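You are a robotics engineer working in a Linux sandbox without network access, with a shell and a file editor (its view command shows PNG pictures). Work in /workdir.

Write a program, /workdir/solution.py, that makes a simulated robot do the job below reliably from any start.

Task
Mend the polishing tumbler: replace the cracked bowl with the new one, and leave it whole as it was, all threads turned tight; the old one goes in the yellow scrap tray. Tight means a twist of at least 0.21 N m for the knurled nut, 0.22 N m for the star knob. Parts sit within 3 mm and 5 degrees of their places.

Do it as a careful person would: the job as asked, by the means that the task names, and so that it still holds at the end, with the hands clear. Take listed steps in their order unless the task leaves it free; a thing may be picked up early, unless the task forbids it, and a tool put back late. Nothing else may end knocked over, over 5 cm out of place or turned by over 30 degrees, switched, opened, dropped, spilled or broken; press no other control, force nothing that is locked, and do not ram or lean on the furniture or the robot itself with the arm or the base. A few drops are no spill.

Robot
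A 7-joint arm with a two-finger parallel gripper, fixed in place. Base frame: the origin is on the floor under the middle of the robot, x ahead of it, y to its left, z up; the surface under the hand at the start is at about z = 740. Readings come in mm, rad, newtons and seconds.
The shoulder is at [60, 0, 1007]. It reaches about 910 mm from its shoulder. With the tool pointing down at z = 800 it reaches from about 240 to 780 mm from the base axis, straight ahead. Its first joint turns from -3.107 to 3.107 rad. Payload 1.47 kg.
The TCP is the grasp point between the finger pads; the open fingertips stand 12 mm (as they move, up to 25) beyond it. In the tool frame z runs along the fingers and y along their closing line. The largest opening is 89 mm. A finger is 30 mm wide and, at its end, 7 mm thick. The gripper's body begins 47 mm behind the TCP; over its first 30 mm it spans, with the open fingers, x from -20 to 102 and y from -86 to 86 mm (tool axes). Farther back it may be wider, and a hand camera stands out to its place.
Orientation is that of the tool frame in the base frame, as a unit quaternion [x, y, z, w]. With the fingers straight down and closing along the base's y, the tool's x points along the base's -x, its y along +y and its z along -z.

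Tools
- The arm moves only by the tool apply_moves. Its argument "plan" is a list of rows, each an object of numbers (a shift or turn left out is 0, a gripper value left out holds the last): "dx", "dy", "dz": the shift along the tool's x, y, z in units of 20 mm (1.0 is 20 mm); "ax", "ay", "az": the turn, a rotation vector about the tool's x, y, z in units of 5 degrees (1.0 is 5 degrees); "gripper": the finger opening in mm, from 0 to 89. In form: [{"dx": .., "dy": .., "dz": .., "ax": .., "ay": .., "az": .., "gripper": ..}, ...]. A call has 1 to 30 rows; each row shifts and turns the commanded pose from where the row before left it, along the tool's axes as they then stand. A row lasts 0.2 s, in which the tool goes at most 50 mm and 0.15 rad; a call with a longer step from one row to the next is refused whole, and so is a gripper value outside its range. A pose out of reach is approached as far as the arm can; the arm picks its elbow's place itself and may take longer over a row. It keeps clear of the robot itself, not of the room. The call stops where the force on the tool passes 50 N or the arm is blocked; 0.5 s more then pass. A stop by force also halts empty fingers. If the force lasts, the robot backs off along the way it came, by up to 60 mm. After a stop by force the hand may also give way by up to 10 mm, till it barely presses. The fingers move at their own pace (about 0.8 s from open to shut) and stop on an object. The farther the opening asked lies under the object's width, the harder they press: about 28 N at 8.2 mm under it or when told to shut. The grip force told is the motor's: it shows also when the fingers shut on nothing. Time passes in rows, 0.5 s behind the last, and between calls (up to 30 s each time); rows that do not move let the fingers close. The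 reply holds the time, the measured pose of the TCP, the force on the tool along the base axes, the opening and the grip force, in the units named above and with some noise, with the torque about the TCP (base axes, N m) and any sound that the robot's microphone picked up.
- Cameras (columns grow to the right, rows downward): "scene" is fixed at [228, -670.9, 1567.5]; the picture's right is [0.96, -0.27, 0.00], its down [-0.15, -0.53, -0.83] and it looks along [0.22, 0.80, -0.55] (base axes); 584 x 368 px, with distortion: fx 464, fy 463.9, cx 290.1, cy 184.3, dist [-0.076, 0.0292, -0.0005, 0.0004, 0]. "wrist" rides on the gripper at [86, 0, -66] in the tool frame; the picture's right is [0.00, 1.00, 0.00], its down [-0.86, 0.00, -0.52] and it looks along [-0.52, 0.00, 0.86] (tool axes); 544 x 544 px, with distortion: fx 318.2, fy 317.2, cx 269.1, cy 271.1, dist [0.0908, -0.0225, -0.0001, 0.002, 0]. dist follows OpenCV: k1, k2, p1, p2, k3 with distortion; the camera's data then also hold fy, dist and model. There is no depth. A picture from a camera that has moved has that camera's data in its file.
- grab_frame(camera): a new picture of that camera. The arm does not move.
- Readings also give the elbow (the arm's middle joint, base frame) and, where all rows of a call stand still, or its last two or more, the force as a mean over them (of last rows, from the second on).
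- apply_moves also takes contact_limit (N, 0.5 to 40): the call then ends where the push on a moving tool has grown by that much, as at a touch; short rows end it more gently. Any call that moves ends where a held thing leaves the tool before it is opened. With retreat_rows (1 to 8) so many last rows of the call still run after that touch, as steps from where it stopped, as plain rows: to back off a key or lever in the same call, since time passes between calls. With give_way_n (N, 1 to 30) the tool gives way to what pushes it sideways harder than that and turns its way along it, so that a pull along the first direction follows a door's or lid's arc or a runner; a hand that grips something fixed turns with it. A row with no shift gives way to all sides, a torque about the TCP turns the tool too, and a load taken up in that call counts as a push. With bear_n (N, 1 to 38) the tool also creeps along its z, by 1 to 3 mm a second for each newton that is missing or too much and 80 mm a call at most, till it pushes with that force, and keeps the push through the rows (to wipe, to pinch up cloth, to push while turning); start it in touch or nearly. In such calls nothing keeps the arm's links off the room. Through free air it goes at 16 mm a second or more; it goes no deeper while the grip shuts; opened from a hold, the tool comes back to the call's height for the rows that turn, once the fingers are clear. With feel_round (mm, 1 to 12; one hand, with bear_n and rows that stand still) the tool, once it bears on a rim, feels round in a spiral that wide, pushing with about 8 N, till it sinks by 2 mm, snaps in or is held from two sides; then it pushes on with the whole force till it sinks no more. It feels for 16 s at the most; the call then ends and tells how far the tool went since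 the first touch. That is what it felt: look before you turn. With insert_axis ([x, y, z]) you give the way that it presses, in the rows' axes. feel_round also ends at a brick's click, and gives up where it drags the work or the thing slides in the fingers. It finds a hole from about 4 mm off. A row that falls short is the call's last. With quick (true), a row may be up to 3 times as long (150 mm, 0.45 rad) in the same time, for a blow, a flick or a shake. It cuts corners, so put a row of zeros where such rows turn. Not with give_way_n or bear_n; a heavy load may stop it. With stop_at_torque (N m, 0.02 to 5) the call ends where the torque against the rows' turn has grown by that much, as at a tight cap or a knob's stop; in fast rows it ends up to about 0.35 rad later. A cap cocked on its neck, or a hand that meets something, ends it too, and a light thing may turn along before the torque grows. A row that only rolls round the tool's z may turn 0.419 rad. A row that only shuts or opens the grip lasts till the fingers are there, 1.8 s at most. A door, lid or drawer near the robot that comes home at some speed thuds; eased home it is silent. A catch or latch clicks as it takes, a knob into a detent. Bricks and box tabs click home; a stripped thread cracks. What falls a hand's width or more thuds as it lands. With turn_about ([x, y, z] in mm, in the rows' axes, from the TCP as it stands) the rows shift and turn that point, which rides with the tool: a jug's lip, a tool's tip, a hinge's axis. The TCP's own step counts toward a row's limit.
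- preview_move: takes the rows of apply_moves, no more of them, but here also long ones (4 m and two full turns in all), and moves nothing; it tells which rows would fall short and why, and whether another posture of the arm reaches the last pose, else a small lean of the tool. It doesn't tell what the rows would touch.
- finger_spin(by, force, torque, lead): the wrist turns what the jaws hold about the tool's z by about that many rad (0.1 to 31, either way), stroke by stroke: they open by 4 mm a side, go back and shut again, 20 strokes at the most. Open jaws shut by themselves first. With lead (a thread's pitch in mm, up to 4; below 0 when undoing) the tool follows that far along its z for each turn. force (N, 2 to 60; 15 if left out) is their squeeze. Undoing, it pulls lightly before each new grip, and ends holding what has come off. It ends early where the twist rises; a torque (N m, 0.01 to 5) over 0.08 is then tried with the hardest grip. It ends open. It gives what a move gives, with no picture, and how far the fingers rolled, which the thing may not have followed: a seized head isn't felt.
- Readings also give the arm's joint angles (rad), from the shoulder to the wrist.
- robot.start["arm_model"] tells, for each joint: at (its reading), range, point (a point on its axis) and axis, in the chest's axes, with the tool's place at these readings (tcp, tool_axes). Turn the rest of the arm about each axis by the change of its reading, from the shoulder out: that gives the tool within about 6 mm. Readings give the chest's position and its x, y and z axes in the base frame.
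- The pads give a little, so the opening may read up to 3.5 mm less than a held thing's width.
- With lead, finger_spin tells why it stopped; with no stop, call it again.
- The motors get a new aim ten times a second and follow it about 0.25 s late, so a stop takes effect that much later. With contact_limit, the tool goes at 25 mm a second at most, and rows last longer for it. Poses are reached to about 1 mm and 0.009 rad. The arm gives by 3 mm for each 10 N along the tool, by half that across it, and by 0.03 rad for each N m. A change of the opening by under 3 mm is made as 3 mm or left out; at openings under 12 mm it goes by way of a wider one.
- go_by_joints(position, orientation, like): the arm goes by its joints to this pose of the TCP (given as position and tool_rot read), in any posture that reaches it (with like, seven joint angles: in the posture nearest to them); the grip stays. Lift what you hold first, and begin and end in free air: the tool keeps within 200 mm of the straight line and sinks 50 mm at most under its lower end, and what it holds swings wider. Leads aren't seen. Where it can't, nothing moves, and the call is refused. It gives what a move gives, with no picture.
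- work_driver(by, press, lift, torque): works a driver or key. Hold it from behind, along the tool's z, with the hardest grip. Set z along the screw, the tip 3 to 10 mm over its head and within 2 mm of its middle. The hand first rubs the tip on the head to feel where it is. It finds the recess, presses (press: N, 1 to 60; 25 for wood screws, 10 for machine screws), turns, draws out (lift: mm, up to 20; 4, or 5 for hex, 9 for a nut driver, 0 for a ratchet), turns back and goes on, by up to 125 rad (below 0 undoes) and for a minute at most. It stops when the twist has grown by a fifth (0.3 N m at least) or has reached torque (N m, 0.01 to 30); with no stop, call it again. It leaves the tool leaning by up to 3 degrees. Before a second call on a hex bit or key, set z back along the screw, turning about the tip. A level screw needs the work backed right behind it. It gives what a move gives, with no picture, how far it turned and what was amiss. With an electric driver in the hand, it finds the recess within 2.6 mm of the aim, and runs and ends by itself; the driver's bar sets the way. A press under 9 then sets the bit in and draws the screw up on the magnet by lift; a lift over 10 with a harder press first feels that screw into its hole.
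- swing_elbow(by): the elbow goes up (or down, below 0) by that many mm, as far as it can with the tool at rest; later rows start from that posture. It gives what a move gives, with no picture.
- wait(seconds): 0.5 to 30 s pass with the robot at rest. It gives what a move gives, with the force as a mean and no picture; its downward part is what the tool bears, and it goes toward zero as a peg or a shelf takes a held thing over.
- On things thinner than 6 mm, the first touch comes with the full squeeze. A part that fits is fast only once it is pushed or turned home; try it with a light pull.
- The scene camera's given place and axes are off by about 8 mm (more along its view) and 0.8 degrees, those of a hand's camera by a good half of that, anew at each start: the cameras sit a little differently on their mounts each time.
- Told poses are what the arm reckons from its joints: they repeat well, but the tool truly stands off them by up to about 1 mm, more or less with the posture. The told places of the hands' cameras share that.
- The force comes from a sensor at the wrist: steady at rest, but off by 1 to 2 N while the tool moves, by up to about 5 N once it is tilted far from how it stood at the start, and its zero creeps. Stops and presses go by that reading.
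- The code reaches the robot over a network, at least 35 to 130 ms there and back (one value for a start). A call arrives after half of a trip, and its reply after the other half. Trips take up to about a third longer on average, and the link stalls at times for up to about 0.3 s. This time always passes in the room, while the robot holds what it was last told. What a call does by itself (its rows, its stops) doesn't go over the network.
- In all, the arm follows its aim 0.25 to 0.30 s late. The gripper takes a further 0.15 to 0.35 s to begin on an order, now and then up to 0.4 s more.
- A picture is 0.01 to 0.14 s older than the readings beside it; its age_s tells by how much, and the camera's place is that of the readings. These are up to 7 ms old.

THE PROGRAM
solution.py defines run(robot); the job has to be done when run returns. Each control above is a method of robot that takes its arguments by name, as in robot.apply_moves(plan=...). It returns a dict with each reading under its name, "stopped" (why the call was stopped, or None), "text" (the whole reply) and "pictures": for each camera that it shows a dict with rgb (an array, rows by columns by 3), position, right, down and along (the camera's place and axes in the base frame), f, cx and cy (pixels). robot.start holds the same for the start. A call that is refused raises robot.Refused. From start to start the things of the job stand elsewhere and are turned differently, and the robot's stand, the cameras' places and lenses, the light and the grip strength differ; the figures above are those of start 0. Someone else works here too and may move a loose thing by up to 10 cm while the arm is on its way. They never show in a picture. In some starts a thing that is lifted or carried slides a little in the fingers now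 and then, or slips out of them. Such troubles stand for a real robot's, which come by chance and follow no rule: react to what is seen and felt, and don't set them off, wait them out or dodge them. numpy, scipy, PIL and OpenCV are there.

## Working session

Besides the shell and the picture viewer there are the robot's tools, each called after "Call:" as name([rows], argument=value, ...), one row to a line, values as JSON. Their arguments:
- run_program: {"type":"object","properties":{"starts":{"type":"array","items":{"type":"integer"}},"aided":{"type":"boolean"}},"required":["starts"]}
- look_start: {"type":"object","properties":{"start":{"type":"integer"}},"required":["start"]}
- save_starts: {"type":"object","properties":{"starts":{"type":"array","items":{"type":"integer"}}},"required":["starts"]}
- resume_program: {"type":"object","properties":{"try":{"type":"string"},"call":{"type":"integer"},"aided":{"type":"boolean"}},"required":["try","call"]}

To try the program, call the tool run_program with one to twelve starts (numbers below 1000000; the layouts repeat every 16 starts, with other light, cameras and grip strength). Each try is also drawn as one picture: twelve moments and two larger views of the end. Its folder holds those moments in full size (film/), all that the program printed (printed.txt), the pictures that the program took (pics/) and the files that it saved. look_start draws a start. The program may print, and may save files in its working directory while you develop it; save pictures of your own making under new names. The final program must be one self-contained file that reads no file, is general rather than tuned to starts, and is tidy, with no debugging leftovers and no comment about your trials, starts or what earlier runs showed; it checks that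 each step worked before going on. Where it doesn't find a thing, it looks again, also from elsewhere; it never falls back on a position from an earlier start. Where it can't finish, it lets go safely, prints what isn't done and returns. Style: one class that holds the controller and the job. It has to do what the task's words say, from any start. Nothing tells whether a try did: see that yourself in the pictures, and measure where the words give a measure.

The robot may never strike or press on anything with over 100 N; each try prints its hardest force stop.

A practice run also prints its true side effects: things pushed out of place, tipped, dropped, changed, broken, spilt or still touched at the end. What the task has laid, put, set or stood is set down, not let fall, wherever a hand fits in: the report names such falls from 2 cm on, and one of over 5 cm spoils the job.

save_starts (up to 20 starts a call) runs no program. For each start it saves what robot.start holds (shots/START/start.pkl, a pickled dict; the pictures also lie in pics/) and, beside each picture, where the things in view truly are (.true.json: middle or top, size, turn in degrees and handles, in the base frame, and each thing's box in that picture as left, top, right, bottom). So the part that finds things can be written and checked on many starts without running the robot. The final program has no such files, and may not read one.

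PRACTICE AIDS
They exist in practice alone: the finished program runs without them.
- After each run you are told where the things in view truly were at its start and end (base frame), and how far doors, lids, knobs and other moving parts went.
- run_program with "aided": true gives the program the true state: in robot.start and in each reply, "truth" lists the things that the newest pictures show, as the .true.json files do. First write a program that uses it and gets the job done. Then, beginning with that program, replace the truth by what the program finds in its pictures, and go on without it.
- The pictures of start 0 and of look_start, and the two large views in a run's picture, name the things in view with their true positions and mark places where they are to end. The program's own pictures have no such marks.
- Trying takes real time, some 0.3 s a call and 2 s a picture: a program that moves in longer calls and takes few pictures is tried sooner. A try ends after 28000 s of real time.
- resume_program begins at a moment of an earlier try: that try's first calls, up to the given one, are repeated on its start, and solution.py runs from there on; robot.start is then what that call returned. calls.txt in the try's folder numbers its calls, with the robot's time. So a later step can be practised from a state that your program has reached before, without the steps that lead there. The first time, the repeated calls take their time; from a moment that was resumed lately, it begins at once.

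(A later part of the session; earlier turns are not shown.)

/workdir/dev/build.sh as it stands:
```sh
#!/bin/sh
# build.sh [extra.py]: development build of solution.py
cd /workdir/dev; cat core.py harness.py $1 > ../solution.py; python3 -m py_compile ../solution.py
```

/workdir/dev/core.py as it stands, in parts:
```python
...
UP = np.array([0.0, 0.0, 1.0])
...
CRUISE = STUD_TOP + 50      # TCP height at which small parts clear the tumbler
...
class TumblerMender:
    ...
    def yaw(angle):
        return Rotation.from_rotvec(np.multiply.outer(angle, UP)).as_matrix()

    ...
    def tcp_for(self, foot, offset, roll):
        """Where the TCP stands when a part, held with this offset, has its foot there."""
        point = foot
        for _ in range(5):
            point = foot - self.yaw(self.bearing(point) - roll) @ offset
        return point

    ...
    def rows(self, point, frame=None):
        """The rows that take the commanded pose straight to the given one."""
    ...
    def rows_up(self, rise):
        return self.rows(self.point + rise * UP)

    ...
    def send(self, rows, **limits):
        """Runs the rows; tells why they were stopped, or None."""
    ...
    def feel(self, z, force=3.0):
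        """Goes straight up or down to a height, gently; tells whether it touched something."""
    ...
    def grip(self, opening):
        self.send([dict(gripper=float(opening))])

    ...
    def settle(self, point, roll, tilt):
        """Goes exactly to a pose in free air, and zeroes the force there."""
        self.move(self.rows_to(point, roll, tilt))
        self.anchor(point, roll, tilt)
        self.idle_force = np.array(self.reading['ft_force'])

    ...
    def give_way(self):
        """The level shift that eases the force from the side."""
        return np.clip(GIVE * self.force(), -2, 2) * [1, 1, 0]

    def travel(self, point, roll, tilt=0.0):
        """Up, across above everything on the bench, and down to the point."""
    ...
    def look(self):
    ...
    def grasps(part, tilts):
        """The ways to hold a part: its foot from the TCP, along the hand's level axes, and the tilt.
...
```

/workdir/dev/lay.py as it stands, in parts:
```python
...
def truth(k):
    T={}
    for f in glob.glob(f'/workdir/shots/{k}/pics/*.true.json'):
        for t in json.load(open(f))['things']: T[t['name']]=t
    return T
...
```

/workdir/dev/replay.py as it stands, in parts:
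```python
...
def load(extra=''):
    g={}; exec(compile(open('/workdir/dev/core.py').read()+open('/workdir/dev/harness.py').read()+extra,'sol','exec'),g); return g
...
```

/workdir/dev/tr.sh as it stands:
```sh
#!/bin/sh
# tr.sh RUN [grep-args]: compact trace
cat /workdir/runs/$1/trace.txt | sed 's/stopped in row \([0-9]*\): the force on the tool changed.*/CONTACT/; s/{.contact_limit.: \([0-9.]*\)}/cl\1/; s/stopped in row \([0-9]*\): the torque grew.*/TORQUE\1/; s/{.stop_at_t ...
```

```bash
cd /workdir/dev; for r in 021 022 023; do ls -d ../runs/${r}_*; cat ../runs/${r}_*/printed.txt | cut -c1-250; ./tr.sh ${r}_start43 200 2>/dev/null| head -8; done; cat x_a.py | head -30; cat > /tmp/a.py <<'EOF'
import pickle,glob,numpy as np
# gap and grip force of the cushion before/after sliding on, and the side force at release
for run in sorted(glob.glob('/workdir/runs/02[0-8]_start*')):
    try: d=pickle.load(open(run+'/calls.pkl','rb'))
    except Exception: continue
    C=d['calls']; out=[]
    for n in range(2,len(C)):
        c=C[n]; r=c[2]
        if isinstance(r,str) or c[0]!='apply_moves': continue
        p=C[n-1][2]
        if isinstance(p,str) or 'position' not in p: continue
        g=[x.get('gripper') for x in c[1]['plan']]
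        if g[-1] is not None and abs(g[-1]-47.7)<.1 and 890<p['position'][2]<910 and p['finger_gap']<38:
            q=C[n-2][2]; out.append('#%d z%.1f gap %.1f->%.1f grip %.0f->%.0f F %s'%(n+1,p['position'][2],q['finger_gap'],p['finger_gap'],q['grip_force'],p['grip_force'],np.round(np.array(p['ft_force'])-r['ft_force'],1)))
    print(run[-11:],out)
EOF
python3 /tmp/a.py | cut -c1-170
```

```text
../runs/021_start43
start [360.5, 512.8, 899.9] [0.4, 0.5, -0.4] 35.9 None None
open [355.5, 512.7, 905.7] [0.3, 0.1, -0.4] 47.7 stopped in row 1: the force on the tool passed its limit at 268 N (the readings are from after the stop); the commanded pose is now the measured one None
t 440.1 calls 1
  #1 apply1  t440.1 p[355.5,512.7,905.7] F[0.3,0.1,-0.4] Tz0.02 g47.7 j7 0.384 stopped in row 1: the force on the tool passed its limit at  
../runs/022_start43
start [360.5, 512.8, 899.9] [0.4, 0.5, -0.4] [-0.08, 0.07, 0.01] 35.9 17.2  ([361.0, 513.0, 877.0], [873.0, 882.0])
open 33 [360.4, 512.8, 900.0] [0.5, 0.4, -0.5] [-0.07, 0.08, 0.0] 35.9 9.4  ([361.0, 513.0, 878.0], [873.0, 882.0])
open 36 [360.4, 512.8, 900.0] [0.5, 0.4, -0.4] [-0.07, 0.09, 0.01] 35.9 0.1  ([361.0, 513.0, 875.0], [871.0, 879.0])
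open 39 [360.4, 512.8, 900.0] [0.5, 0.4, -0.3] [-0.07, 0.07, 0.01] 38.9 0.0  ([361.0, 513.0, 875.0], [871.0, 879.0])
open 42 [360.4, 512.8, 900.0] [0.4, 0.5, -0.4] [-0.08, 0.07, 0.0] 42.0 0.1  ([361.0, 513.0, 875.0], [871.0, 879.0])
open 45 [360.4, 512.8, 900.0] [0.6, 0.5, -0.4] [-0.08, 0.09, 0.01] 44.7 0.0  ([361.0, 513.0, 875.0], [871.0, 879.0])
open 48 [360.4, 512.8, 900.0] [0.4, 0.6, -0.4] [-0.09, 0.07, 0.01] 48.1 0.1  ([361.0, 513.0, 875.0], [871.0, 879.0])
open 51 [360.4, 512.8, 900.0] [0.5, 0.6, -0.4] [-0.09, 0.08, 0.0] 50.8 0.0  ([361.0, 513.0, 875.0], [871.0, 879.0])
t 448.1 calls 7
  #1 apply1  t440.2 p[360.4,512.8,900.0] F[0.5,0.4,-0.5] Tz0.0 g35.9 j7 0.389  
  #2 apply1  t441.5 p[360.4,512.8,900.0] F[0.5,0.4,-0.4] Tz0.01 g35.9 j7 0.389  
  #3 apply1  t442.8 p[360.4,512.8,900.0] F[0.5,0.4,-0.3] Tz0.01 g38.9 j7 0.389  
  #4 apply1  t444.1 p[360.4,512.8,900.0] F[0.4,0.5,-0.4] Tz0.0 g42.0 j7 0.389  
  #5 apply1  t445.4 p[360.4,512.8,900.0] F[0.6,0.5,-0.4] Tz0.01 g44.7 j7 0.389  
  #6 apply1  t446.8 p[360.4,512.8,900.0] F[0.4,0.6,-0.4] Tz0.01 g48.1 j7 0.389  
  #7 apply1  t448.1 p[360.4,512.8,900.0] F[0.5,0.6,-0.4] Tz0.0 g50.8 j7 0.389  
../runs/023_start43
start [360.4, 512.9, 900.4] [0.5, 0.5, -0.4] 35.9 17.2  ([361.0, 513.0, 878.0], [874.0, 882.0]) -54.0
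open [360.4, 512.9, 900.4] [0.5, 0.4, -0.4] 48.1 0.1  ([361.0, 513.0, 875.0], [871.0, 879.0]) -54.0
held [360.5, 513.0, 901.5] [0.6, 0.8, -0.5] 35.9 16.9  ([361.0, 513.0, 877.0], [873.0, 881.0]) -54.0
open [360.5, 513.0, 901.4] [0.6, 0.8, -0.4] 48.1 0.0  ([361.0, 513.0, 875.0], [871.0, 879.0]) -54.0
held [360.1, 512.9, 901.4] [0.5, 1.0, -0.2] 35.7 16.6  ([361.0, 513.0, 877.0], [873.0, 881.0]) -54.0
open [360.2, 513.0, 901.4] [0.5, 1.0, -0.1] 48.1 0.1  ([361.0, 513.0, 875.0], [871.0, 879.0]) -54.0
held [360.3, 512.9, 901.0] [0.5, 0.7, -0.4] 35.7 17.1  ([361.0, 513.0, 877.0], [873.0, 881.0]) -54.0
open [360.3, 512.9, 901.0] [0.5, 0.9, -0.4] 48.1 0.1  ([361.0, 513.0, 875.0], [871.0, 879.0]) -54.0
held [360.9, 513.3, 901.0] [0.0, 0.1, -0.4] 35.7 16.6  ([361.0, 514.0, 877.0], [873.0, 881.0]) -54.0
open [361.0, 513.3, 901.1] [0.5, 0.4, 0.0] 48.1 0.0  ([361.0, 514.0, 875.0], [871.0, 879.0]) -54.0
held [359.8, 511.8, 901.5] [0.9, 2.2, -0.2] 35.7 16.5  ([360.0, 513.0, 877.0], [873.0, 881.0]) -54.0
open [359.7, 511.8, 901.5] [0.7, 0.7, -0.1] 48.1 0.1  ([360.0, 513.0, 875.0], [871.0, 879.0]) -54.0
held [360.1, 513.0, 900.6] [2.0, 3.2, -1.6] 35.7 16.6  ([360.0, 513.0, 877.0], [872.0, 881.0]) -54.0
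open [359.4, 512.7, 901.8] [0.8, 0.6, 0.0] 47.7 0.1  ([360.0, 513.0, 875.0], [871.0, 879.0]) -54.0
held [360.0, 513.1, 900.0] [3.7, 3.3, -2.6] 35.7 16.2  ([360.0, 513.0, 876.0], [872.0, 880.0]) -54.0
open [360.0, 513.2, 900.0] [0.6, 0.5, 0.1] 47.7 0.3  ([360.0, 513.0, 875.0], [871.0, 879.0]) -54.0
held [360.1, 513.0, 899.8] [2.9, 3.6, -2.8] 35.7 16.5  ([360.0, 513.0, 876.0], [872.0, 880.0]) -54.0
open [360.1, 513.0, 899.8] [1.0, 0.6, -0.1] 47.7 0.0  ([360.0, 513.0, 875.0], [871.0, 879.0]) -54.0
held [360.1, 513.1, 901.3] [0.9, 0.4, -0.3] 35.7 16.6  ([360.0, 513.0, 877.0], [873.0, 881.0]) -54.0
open [360.1, 513.1, 901.3] [0.8, 0.3, -0.1] 47.7 0.1  ([360.0, 513.0, 875.0], [871.0, 879.0]) -54.0
held [360.9, 513.6, 901.1] [0.5, 0.6, 0.0] 35.7 16.4  ([361.0, 514.0, 877.0], [873.0, 881.0]) -54.0
open [360.9, 513.7, 901.0] [0.5, 0.6, 0.0] 47.7 0.0  ([361.0, 514.0, 875.0], [871.0, 879.0]) -54.0
held [360.3, 513.5, 900.9] [-0.2, -2.3, 0.0] 35.3 16.3  ([361.0, 514.0, 877.0], [872.0, 881.0]) -54.0
open [360.4, 513.8, 901.1] [0.1, 0.5, 0.1] 47.7 0.1  ([361.0, 514.0, 875.0], [871.0, 879.0]) -54.0
held [360.8, 512.3, 900.2] [0.1, 2.0, -1.2] 35.3 16.3  ([361.0, 513.0, 876.0], [872.0, 880.0]) -54.0
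open [360.9, 512.3, 900.4] [0.4, 1.2, -0.2] 47.7 0.0  ([361.0, 513.0, 875.0], [871.0, 879.0]) -54.0
held [360.6, 512.5, 900.1] [-1.6, 1.8, -1.6] 35.3 17.0  ([361.0, 513.0, 876.0], [872.0, 880.0]) -54.0
open [362.2, 512.1, 901.3] [0.8, 0.7, 0.1] 47.2 0.0  ([361.0, 513.0, 875.0], [871.0, 879.0]) -54.0
held [360.3, 512.1, 899.7] [-0.1, 3.4, -2.0] 34.9 16.3  ([361.0, 513.0, 875.0], [871.0, 879.0]) -54.0
open [360.3, 511.8, 900.8] [0.4, 0.8, -0.1] 47.2 0.0  ([361.0, 513.0, 875.0], [871.0, 879.0]) -54.0
t 509.8 calls 58
  #1 wait0 {'seconds': 1.0} t440.4 p[360.4,512.9,900.4] F[0.5,0.5,-0.4] Tz0.01 g35.9 j7 0.389  
  #2 apply1  t441.8 p[360.4,512.9,900.4] F[0.5,0.4,-0.4] Tz0.01 g48.1 j7 0.389  
  #3 apply1  t442.6 p[360.3,512.7,899.2] F[0.3,-0.6,1.2] Tz-0.01 g48.1 j7 0.391  
  #4 apply1  t444.5 p[360.3,512.7,899.2] F[0.7,0.3,-0.2] Tz0.0 g35.9 j7 0.391  
  #5 apply1  t445.3 p[360.5,513.0,901.5] F[0.6,0.8,-0.5] Tz0.0 g35.9 j7 0.389  
  #6 apply1  t446.7 p[360.5,513.0,901.4] F[0.6,0.8,-0.4] Tz0.0 g48.1 j7 0.389  
  #7 apply1  t447.4 p[360.5,512.9,899.2] F[0.3,0.5,0.1] Tz0.0 g48.1 j7 0.389  
  #8 apply1  t449.5 p[360.4,512.9,899.2] F[0.3,0.5,0.1] Tz0.0 g35.7 j7 0.389  

def job(m):
    r=m.robot
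    def show(tag):
        t=r.truth.get('rubber cushion'); b=r.truth.get('new bowl')
        print(tag,m.reading['position'],m.reading['ft_force'],m.reading['finger_gap'],m.reading['grip_force'],(m.reading['stopped'] or '')[:80],t and (t['centre'],t['foot_top_z']), b and b['yaw'])
    m.reading=r.wait(seconds=1.0); show('start')
    m.grip(47.7); show('open')
    m.take_aim(); base=m.point.copy()
    rng=np.random.default_rng(0)
    for k in range(14):
        if m.reading['stopped']: break
        m.send(m.rows(base-1.5*UP)); m.grip(30)
        d=np.append(rng.normal(0,.8,2),0)
        m.send(m.rows(base+d+1*UP)); show('held')
        m.grip(47.7); show('open')
020_start32 ['#190 z902.5 gap 33.5->34.7 grip 9->14 F [2.1 1.9 0.8]']
020_start33 ['#192 z900.3 gap 36.0->36.0 grip 16->16 F [0.  0.  0.1]']
020_start34 ['#190 z901.6 gap 34.0->34.8 grip 10->15 F [-0.2  0.3 -0.2]']
020_start35 ['#210 z900.8 gap 34.0->34.8 grip 9->12 F [ 0.  -0.2  0.2]']
020_start36 []
020_start37 ['#191 z900.3 gap 33.9->36.0 grip 18->20 F [ 0.  -0.2 -0.2]']
020_start38 ['#191 z901.1 gap 33.9->35.1 grip 10->12 F [ 0.3  0.3 -0.2]']
020_start39 []
020_start40 ['#192 z899.6 gap 33.9->35.1 grip 12->15 F [-0.1  0.2  0.1]']
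020_start41 ['#190 z900.4 gap 34.4->36.0 grip 14->17 F [ 0.2  0.1 -0.3]']
020_start42 ['#211 z900.5 gap 33.6->34.9 grip 9->12 F [ 0.5  0.5 -0.6]']
020_start43 ['#206 z899.7 gap 34.0->35.9 grip 15->17 F [0.1 0.4 0. ]']
021_start43 []
022_start43 []
023_start43 ['#6 z901.5 gap 35.9->35.9 grip 17->17 F [ 0.   0.  -0.1]', '#10 z901.4 gap 35.7->35.7 grip 17->17 F [ 0.   0.  -0.1]', '#14 z901.0 gap 35.7->35.7 grip 19->17
024_start35 []
024_start36 []
024_start39 []
024_start40 []
025_start48 []
025_start49 []
025_start50 ['#234 z900.9 gap 34.3->36.0 grip 14->17 F [0.2 0.2 0.2]']
025_start51 ['#228 z901.1 gap 34.3->35.7 grip 13->16 F [-0.1  0.3  0.3]']
025_start52 []
025_start53 []
025_start54 []
025_start55 ['#303 z901.0 gap 34.4->35.6 grip 13->16 F [ 0.4  0.3 -0.3]']
025_start56 ['#226 z900.0 gap 34.5->35.7 grip 12->15 F [-0.2  0.  -0.1]']
025_start57 []
025_start60 []
025_start63 ['#253 z900.5 gap 34.4->35.2 grip 11->14 F [0.3 0.7 0.2]']
026_start32 []
026_start33 []
026_start35 []
026_start38 []
027_start32 []
027_start33 []
027_start34 ['#246 z901.2 gap 34.0->35.1 grip 10->14 F [ 0.1 -0.2  0.3]']
027_start35 []
027_start36 ['#231 z902.7 gap 36.0->36.0 grip 19->19 F [ 0.3  0.  -0.1]']
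027_start37 []
027_start38 ['#410 z900.7 gap 33.9->35.1 grip 11->14 F [ 0.4  0.2 -0.5]']
027_start39 ['#216 z900.7 gap 34.8->34.8 grip 12->12 F [-0.2  0.6 -0.2]', '#391 z900.6 gap 33.6->34.8 grip 9->12 F [ 0.  -0.1  0.1]']
028_start32 ['#360 z902.0 gap 33.5->34.7 grip 10->13 F [-0.2  0.1  0.1]']
028_start33 []
028_start34 ['#334 z902.9 gap 35.9->35.9 grip 16->17 F [ 0.4 -0.2 -0.1]']
028_start35 ['#264 z900.5 gap 33.5->34.8 grip 10->13 F [-0.2  0.1 -0.1]', '#416 z900.6 gap 34.5->35.5 grip 11->14 F [0.  0.3 0.1]']
028_start36 []
028_start37 ['#231 z901.4 gap 33.9->35.7 grip 17->19 F [ 0.1 -0.9  0. ]', '#387 z900.3 gap 33.1->34.8 grip 16->18 F [0.4 0.  0.2]']
028_start38 []
```

```bash
cd /workdir/dev; grep -h "touch_top (nut,\[.*884\|touch_top (knob,\[.*931" ../runs/02[0-8]_*/trace.txt | awk '{k=substr($2,2,3); v=$NF; a[k]=a[k]" "v} END{for(k in a) print k, a[k]}'; ./tr.sh 020_start43 | grep "touch_top"; cat > x_a.py <<'EOF'

def job(m):
    r=m.robot
    def show(tag):
        t=r.truth.get('rubber cushion'); b=r.truth.get('tumbler base')
        print(tag,m.reading['position'],m.reading['ft_force'],m.reading['finger_gap'],m.reading['grip_force'],(m.reading['stopped'] or '')[:50],t and (t['centre'],t['tilt']), b and (b['centre'],b['yaw']))
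    p=m.parts['cushion']; m.axis=np.array([468.3,521.8]); m.grip(47.7)
    tilt=0.26; off=m.grasps(p,[tilt])[0][0]
    pt=m.tcp_for(np.array([463.,528,873]),off,0.0)
    m.travel([*pt[:2],CRUISE],0.0,tilt); m.settle([*pt[:2],CRUISE-8],0.0,tilt); show('over')
    m.feel(pt[2],4.0); show('down'); m.grip(30); show('shut')
    for k in range(8):
        m.send(m.rows(m.point+m.give_way()+4*UP)+[{},{}],contact_limit=20); show('up')
EOF
./build.sh x_a.py
```

```text
kno  1.46 0.00 0.46 -0.40 1.06 0.66 -0.20 0.96 0.66 -0.20 1.26 -0.10 0.56 0.16 -0.10 0.36 0.10 0.76 -0.10 0.16 0.10 0.46 1.06 0.46 0.06 0.86 0.66 0.56 0.86 0.46 0.76 0.96 0.96 -0.20 0.76 0.46 0.76 0.76 1.46 0.46 0.66 1.16 1.46 0.26 1.06 0.66 0.96 0.56 0.96 0.56 -0.20 1.36 0.10 0.46 1.06 0.10 0.46 0.00 1.06 0.56 1.26
nut  -0.30 -0.30 -0.20 -0.30 -0.30 -0.20 0.10 -0.20 0.30 -0.30 -0.10 -0.20 0.00 0.10
 touch_top (knob,[360.28,513.92,931.0]) -> 0.16 
 touch_top (nut,[361.76,514.67,884.0]) -> 0.30 
 touch_top (knob,[361.07,514.56,931.0]) -> 0.10 
```

Call:
resume_program(try="028_start37", call=546, aided=true)

```text
start 37: the program ran to its end; ended at 1009 s after 14 calls; force stops 0; side effects: none; picture: runs/029_start37/film.png
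truly, at the start (base frame, mm): tumbler base middle [467.0, 520.0, 843.0], turned -106.0 degrees; new bowl middle [451.0, 723.0, 775.0], turned -78.0 degrees; tumbler lid middle [467.0, 520.0, 907.0], turned -106.0 degrees; red fibre washer middle [467.0, 520.0, 928.0], turned -106.0 degrees; star knob middle [467.0, 520.0, 941.0], turned -106.0 degrees; cracked bowl middle [467.0, 520.0, 860.0], turned -106.0 degrees; yellow scrap tray top [552.0, 305.0, 744.0], turned 88.0 degrees; ribbed washer rest middle [388.0, 310.0, 746.0], turned -90.0 degrees; yellow scrap tray middle [552.0, 305.0, 752.0], turned -92.0 degrees
truly, at the end (base frame, mm): tumbler base middle [467.0, 523.0, 843.0], turned -103.0 degrees; new bowl middle [466.0, 523.0, 860.0], turned -54.0 degrees; rubber cushion middle [462.0, 529.0, 877.0], turned -112.0 degrees; thick steel washer middle [388.0, 262.0, 755.0], turned 67.0 degrees; tumbler lid middle [756.0, 289.0, 758.0], turned -135.0 degrees; knurled nut middle [162.0, 121.0, 54.0], turned 120.0 degrees; star knob middle [607.0, 450.0, 750.0], turned 123.0 degrees; cracked bowl middle [554.0, 306.0, 779.0], turned -46.0 degrees; ribbed washer rest middle [389.0, 311.0, 746.0], turned -90.0 degrees; yellow scrap tray middle [552.0, 305.0, 752.0], turned -92.0 degrees; tumbler leaflet middle [827.0, 603.0, 873.0], turned -106.0 degrees
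over [459.8, 523.7, 987.6] [-0.2, 0.1, 0.4] 47.3 0.0  None ([468.0, 522.0, 843.0], -104.0)
down [459.1, 523.2, 898.8] [-0.3, 0.2, 0.2] 47.3 0.0  None ([468.0, 522.0, 843.0], -104.0)
shut [458.6, 523.6, 898.6] [-2.8, 0.8, 1.9] 34.8 22.7  None ([468.0, 523.0, 843.0], -104.0)
up [458.1, 524.0, 903.2] [-2.2, 0.5, -0.2] 34.8 22.4  None ([467.0, 523.0, 843.0], -103.0)
up [459.9, 522.6, 908.4] [0.0, -0.4, 0.6] 29.9 0.2 stopped in row 3: the held thing left the tool; th None ([467.0, 523.0, 843.0], -103.0)
up [459.4, 522.6, 912.3] [-0.1, -0.1, 0.5] 29.9 0.0  None ([467.0, 523.0, 843.0], -103.0)
up [459.3, 522.3, 916.3] [-0.1, -0.1, 0.4] 29.9 0.0  None ([467.0, 523.0, 843.0], -103.0)
up [459.5, 522.5, 920.0] [-0.2, -0.1, 0.3] 29.9 0.2  None ([467.0, 523.0, 843.0], -103.0)
up [459.4, 522.4, 924.9] [-0.2, -0.3, 0.4] 29.9 0.1  None ([467.0, 523.0, 843.0], -103.0)
up [459.4, 522.5, 928.9] [-0.3, 0.2, 0.3] 29.9 0.1  None ([467.0, 523.0, 843.0], -103.0)
up [459.1, 522.4, 932.5] [-0.1, 0.1, 0.2] 29.9 0.2  None ([467.0, 523.0, 843.0], -103.0)
t 1009.4 calls 14
```

```bash
cd /workdir/dev; cat > x_a.py <<'EOF'

def job(m):
    r=m.robot
    def show(tag):
        t=r.truth.get('rubber cushion'); b=r.truth.get('new bowl')
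        print(tag,m.reading['time_s'],m.reading['position'],m.reading['ft_force'],(m.reading['stopped'] or '')[:30],t and (t['centre'],t['yaw'],t['tilt']), b and (b['centre'],b['yaw']))
    for k in range(3):
        m.reading=r.wait(seconds=2.0); show('wait')
    m.look(); show('look')
    for z in (950,935,929,925,920,915,910,904):
        m.send(m.rows_up(z-m.point[2]),contact_limit=5.0); show('down')
    m.look(); show('look')
EOF
./build.sh x_a.py; for r in ../runs/02[05]_*; do ./tr.sh $(basename $r) | awk '/== transfer \(steel,put_on/{on=1} /== transfer \(nut,put_on/{on=0} on && /cl5.0/{gsub(/.*,/,"",$5); printf "%s%s ", $5, ($NF=="CONTACT"?"C":"")}'; echo -n "| "; done
```

```text
906.0]C | 905.3]C | | 905.4]C | | 905.5]C | 905.5]C | | 904.7]C | 904.5]C | 905.1]C | 905.8]C | | | 904.5]C | 904.9]C | | | | 905.7]C | 905.6]C | | | 905.3]C | 
```

Call:
resume_program(try="028_start37", call=428, aided=true)

```text
start 37: the program ran to its end; ended at 839 s after 13 calls; force stops 0; side effects: tumbler cushion is still touched; tumbler washer is still touched; tumbler cushion does not stay where it was left; picture: runs/030_start37/film.png
truly, at the start (base frame, mm): tumbler base middle [467.0, 520.0, 843.0], turned -106.0 degrees; new bowl middle [451.0, 723.0, 775.0], turned -78.0 degrees; tumbler lid middle [467.0, 520.0, 907.0], turned -106.0 degrees; red fibre washer middle [467.0, 520.0, 928.0], turned -106.0 degrees; star knob middle [467.0, 520.0, 941.0], turned -106.0 degrees; cracked bowl middle [467.0, 520.0, 860.0], turned -106.0 degrees; yellow scrap tray top [552.0, 305.0, 744.0], turned 88.0 degrees; ribbed washer rest middle [388.0, 310.0, 746.0], turned -90.0 degrees; yellow scrap tray middle [552.0, 305.0, 752.0], turned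 -92.0 degrees
truly, at the end (base frame, mm): tumbler base middle [467.0, 520.0, 843.0], turned -106.0 degrees; new bowl middle [467.0, 521.0, 860.0], turned 3.0 degrees; rubber cushion middle [470.0, 513.0, 877.0], turned 173.0 degrees; thick steel washer middle [468.0, 521.0, 883.0], turned 136.0 degrees; tumbler lid middle [756.0, 289.0, 758.0], turned -135.0 degrees; knurled nut middle [360.0, 410.0, 748.0], turned 149.0 degrees; star knob middle [607.0, 450.0, 750.0], turned 123.0 degrees; cracked bowl middle [554.0, 306.0, 779.0], turned -46.0 degrees; ribbed washer rest middle [389.0, 311.0, 746.0], turned -90.0 degrees; yellow scrap tray middle [552.0, 305.0, 752.0], turned -92.0 degrees; tumbler leaflet middle [827.0, 603.0, 873.0], turned -106.0 degrees; bore cleaner bottle middle [622.0, 924.0, 790.0], turned -90.0 degrees
wait 823.5 [467.2, 520.9, 980.0] [0.4, -0.5, -0.3]  None ([468.0, 521.0, 860.0], 4.0)
wait 826.1 [467.2, 520.9, 980.0] [0.3, -0.7, -0.2]  None ([468.0, 521.0, 860.0], 4.0)
wait 828.6 [467.2, 520.9, 980.0] [0.3, -0.2, -0.2]  None ([468.0, 521.0, 860.0], 4.0)
look 828.6 [467.2, 520.9, 980.0] [0.3, -0.2, -0.2]  ([467.0, 520.0, 875.0], -113.0, 0) ([468.0, 521.0, 860.0], 4.0)
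down 830.6 [468.1, 521.6, 950.3] [0.4, -0.6, -0.6]  ([467.0, 520.0, 875.0], -113.0, 0) ([468.0, 521.0, 860.0], 4.0)
down 831.9 [467.8, 521.0, 934.9] [0.4, 0.2, -0.6]  ([467.0, 520.0, 875.0], -113.0, 0) ([468.0, 521.0, 860.0], 4.0)
down 832.7 [467.7, 521.2, 929.1] [0.6, 0.1, -0.4]  ([467.0, 520.0, 875.0], -113.0, 0) ([468.0, 521.0, 860.0], 4.0)
down 834.4 [467.9, 521.2, 926.4] [0.6, -0.3, -0.1]  ([467.0, 520.0, 875.0], -113.0, 0) ([468.0, 521.0, 860.0], 4.0)
down 835.2 [467.9, 521.0, 921.0] [0.2, -0.2, -0.4]  ([467.0, 520.0, 875.0], -113.0, 0) ([468.0, 521.0, 860.0], 4.0)
down 836.9 [467.9, 521.1, 915.0] [0.1, -0.4, 0.1]  ([470.0, 513.0, 876.0], 173.0, 2) ([467.0, 521.0, 860.0], 3.0)
down 837.7 [468.0, 520.9, 910.0] [0.2, -0.5, -0.1]  ([470.0, 513.0, 876.0], 173.0, 1) ([467.0, 521.0, 860.0], 3.0)
down 838.6 [468.0, 521.3, 906.3] [-0.6, -1.2, 8.3]  ([470.0, 513.0, 877.0], 173.0, 1) ([467.0, 521.0, 860.0], 3.0)
look 838.6 [468.0, 521.3, 906.3] [-0.6, -1.2, 8.3]  ([470.0, 513.0, 877.0], 173.0, 1) ([467.0, 521.0, 860.0], 3.0)
t 838.6 calls 13
```

```bash
cd /workdir/dev; cat > x_a.py <<'EOF'

def job(m):
    r=m.robot; last=[None]
    def show(tag):
        t=r.truth.get('rubber cushion'); s=r.truth.get('thick steel washer')
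        print(tag,m.reading['time_s'],m.reading['position'],m.reading['ft_force'],(m.reading['stopped'] or '')[:20],t and (t['centre'],t['yaw'],t['tilt']),s and s['centre'])
        return t and abs(t['centre'][0]-467)+abs(t['centre'][1]-520)>3
    m.look(); base=m.point.copy()
    m.send(m.rows_up(945-m.point[2]),contact_limit=5.0); show('down')
    base=m.point.copy()
    for a in np.arange(8)*np.pi/4:
        m.send(m.rows(base+4*m.yaw(a)[:,0])+[{}]*5)
        if show('push %.0f'%np.degrees(a)): return
    m.send(m.rows(base))
    for k in range(3):
        m.reading=r.wait(seconds=10.0)
        if show('wait'): return
    m.send(m.rows(base+[-0.7,-1.2,0]))
    for z in (929,925,920,915,910,904):
        m.send(m.rows_up(z-m.point[2]),contact_limit=5.0)
        if show('down'): return
EOF
./build.sh x_a.py
```

```text
(no output)
```

Call:
resume_program(try="028_start37", call=428, aided=true)

```text
start 37: the program ran to its end; ended at 877 s after 21 calls; force stops 0; side effects: tumbler washer is still touched; picture: runs/031_start37/film.png
truly, at the start (base frame, mm): tumbler base middle [467.0, 520.0, 843.0], turned -106.0 degrees; new bowl middle [451.0, 723.0, 775.0], turned -78.0 degrees; tumbler lid middle [467.0, 520.0, 907.0], turned -106.0 degrees; red fibre washer middle [467.0, 520.0, 928.0], turned -106.0 degrees; star knob middle [467.0, 520.0, 941.0], turned -106.0 degrees; cracked bowl middle [467.0, 520.0, 860.0], turned -106.0 degrees; yellow scrap tray top [552.0, 305.0, 744.0], turned 88.0 degrees; ribbed washer rest middle [388.0, 310.0, 746.0], turned -90.0 degrees; yellow scrap tray middle [552.0, 305.0, 752.0], turned -92.0 degrees
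truly, at the end (base frame, mm): tumbler base middle [467.0, 521.0, 843.0], turned -106.0 degrees; new bowl middle [467.0, 520.0, 860.0], turned 107.0 degrees; rubber cushion middle [467.0, 521.0, 875.0], turned -90.0 degrees; thick steel washer middle [467.0, 520.0, 882.0], turned 139.0 degrees; tumbler lid middle [756.0, 289.0, 758.0], turned -135.0 degrees; knurled nut middle [360.0, 410.0, 748.0], turned 149.0 degrees; star knob middle [607.0, 450.0, 750.0], turned 123.0 degrees; cracked bowl middle [554.0, 306.0, 779.0], turned -46.0 degrees; ribbed washer rest middle [389.0, 311.0, 746.0], turned -90.0 degrees; yellow scrap tray middle [552.0, 305.0, 752.0], turned -92.0 degrees; tumbler leaflet middle [827.0, 603.0, 873.0], turned -106.0 degrees; bore cleaner bottle middle [622.0, 924.0, 790.0], turned -90.0 degrees
down 823.0 [467.1, 521.1, 945.5] [0.1, 0.1, 0.2]  ([467.0, 520.0, 875.0], -113.0, 0) [467.0, 521.0, 922.0]
push 0 824.9 [469.1, 521.4, 945.3] [-4.7, -3.3, 0.6]  ([467.0, 520.0, 875.0], -113.0, 0) [469.0, 521.0, 922.0]
push 45 826.7 [469.3, 523.1, 945.7] [-4.4, -5.4, 1.4]  ([467.0, 521.0, 875.0], -113.0, 0) [469.0, 522.0, 922.0]
push 90 828.6 [468.3, 522.3, 944.8] [-1.2, -5.7, 0.7]  ([467.0, 520.0, 875.0], -113.0, 0) [468.0, 522.0, 921.0]
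push 135 830.4 [466.4, 522.5, 944.4] [1.2, -2.9, -0.3]  ([467.0, 520.0, 875.0], -113.0, 0) [466.0, 522.0, 921.0]
push 180 832.3 [465.3, 521.4, 945.9] [3.1, 0.2, -0.4]  ([467.0, 521.0, 875.0], -90.0, 0) [465.0, 521.0, 922.0]
push 225 834.1 [465.5, 520.0, 945.6] [3.9, 3.3, -0.3]  ([467.0, 521.0, 875.0], -90.0, 0) [465.0, 520.0, 922.0]
push 270 836.0 [467.0, 519.4, 945.8] [0.2, 2.4, 0.2]  ([467.0, 521.0, 875.0], -90.0, 0) [467.0, 519.0, 922.0]
push 315 837.8 [468.4, 519.7, 944.9] [-1.3, 1.7, -0.7]  ([467.0, 521.0, 875.0], -90.0, 0) [468.0, 519.0, 921.0]
wait 849.2 [467.6, 521.0, 945.5] [0.2, -0.6, -0.4]  ([467.0, 521.0, 875.0], -90.0, 0) [467.0, 520.0, 922.0]
wait 859.8 [467.6, 521.0, 945.5] [0.3, -0.3, -0.3]  ([467.0, 521.0, 875.0], -90.0, 0) [467.0, 520.0, 922.0]
wait 870.4 [467.6, 521.0, 945.5] [0.6, -0.7, -0.4]  ([467.0, 521.0, 875.0], -90.0, 0) [467.0, 520.0, 922.0]
down 872.8 [466.8, 519.9, 928.9] [0.0, -0.4, -0.6]  ([467.0, 521.0, 875.0], -90.0, 0) [467.0, 519.0, 906.0]
down 873.6 [466.9, 520.4, 925.2] [0.8, 1.4, 0.2]  ([467.0, 521.0, 875.0], -90.0, 0) [467.0, 520.0, 902.0]
down 874.4 [467.1, 520.2, 919.3] [0.1, 0.3, -0.5]  ([467.0, 521.0, 875.0], -90.0, 0) [467.0, 520.0, 896.0]
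down 875.3 [467.3, 520.3, 915.2] [0.0, 0.5, -0.5]  ([467.0, 521.0, 875.0], -90.0, 0) [467.0, 520.0, 892.0]
down 876.1 [467.3, 520.5, 909.5] [0.5, 0.3, -0.3]  ([467.0, 521.0, 875.0], -90.0, 0) [467.0, 520.0, 886.0]
down 877.3 [467.1, 520.5, 905.0] [0.3, -0.1, 0.1] stopped in row 1: th ([467.0, 521.0, 875.0], -90.0, 0) [467.0, 520.0, 882.0]
t 877.3 calls 21
```

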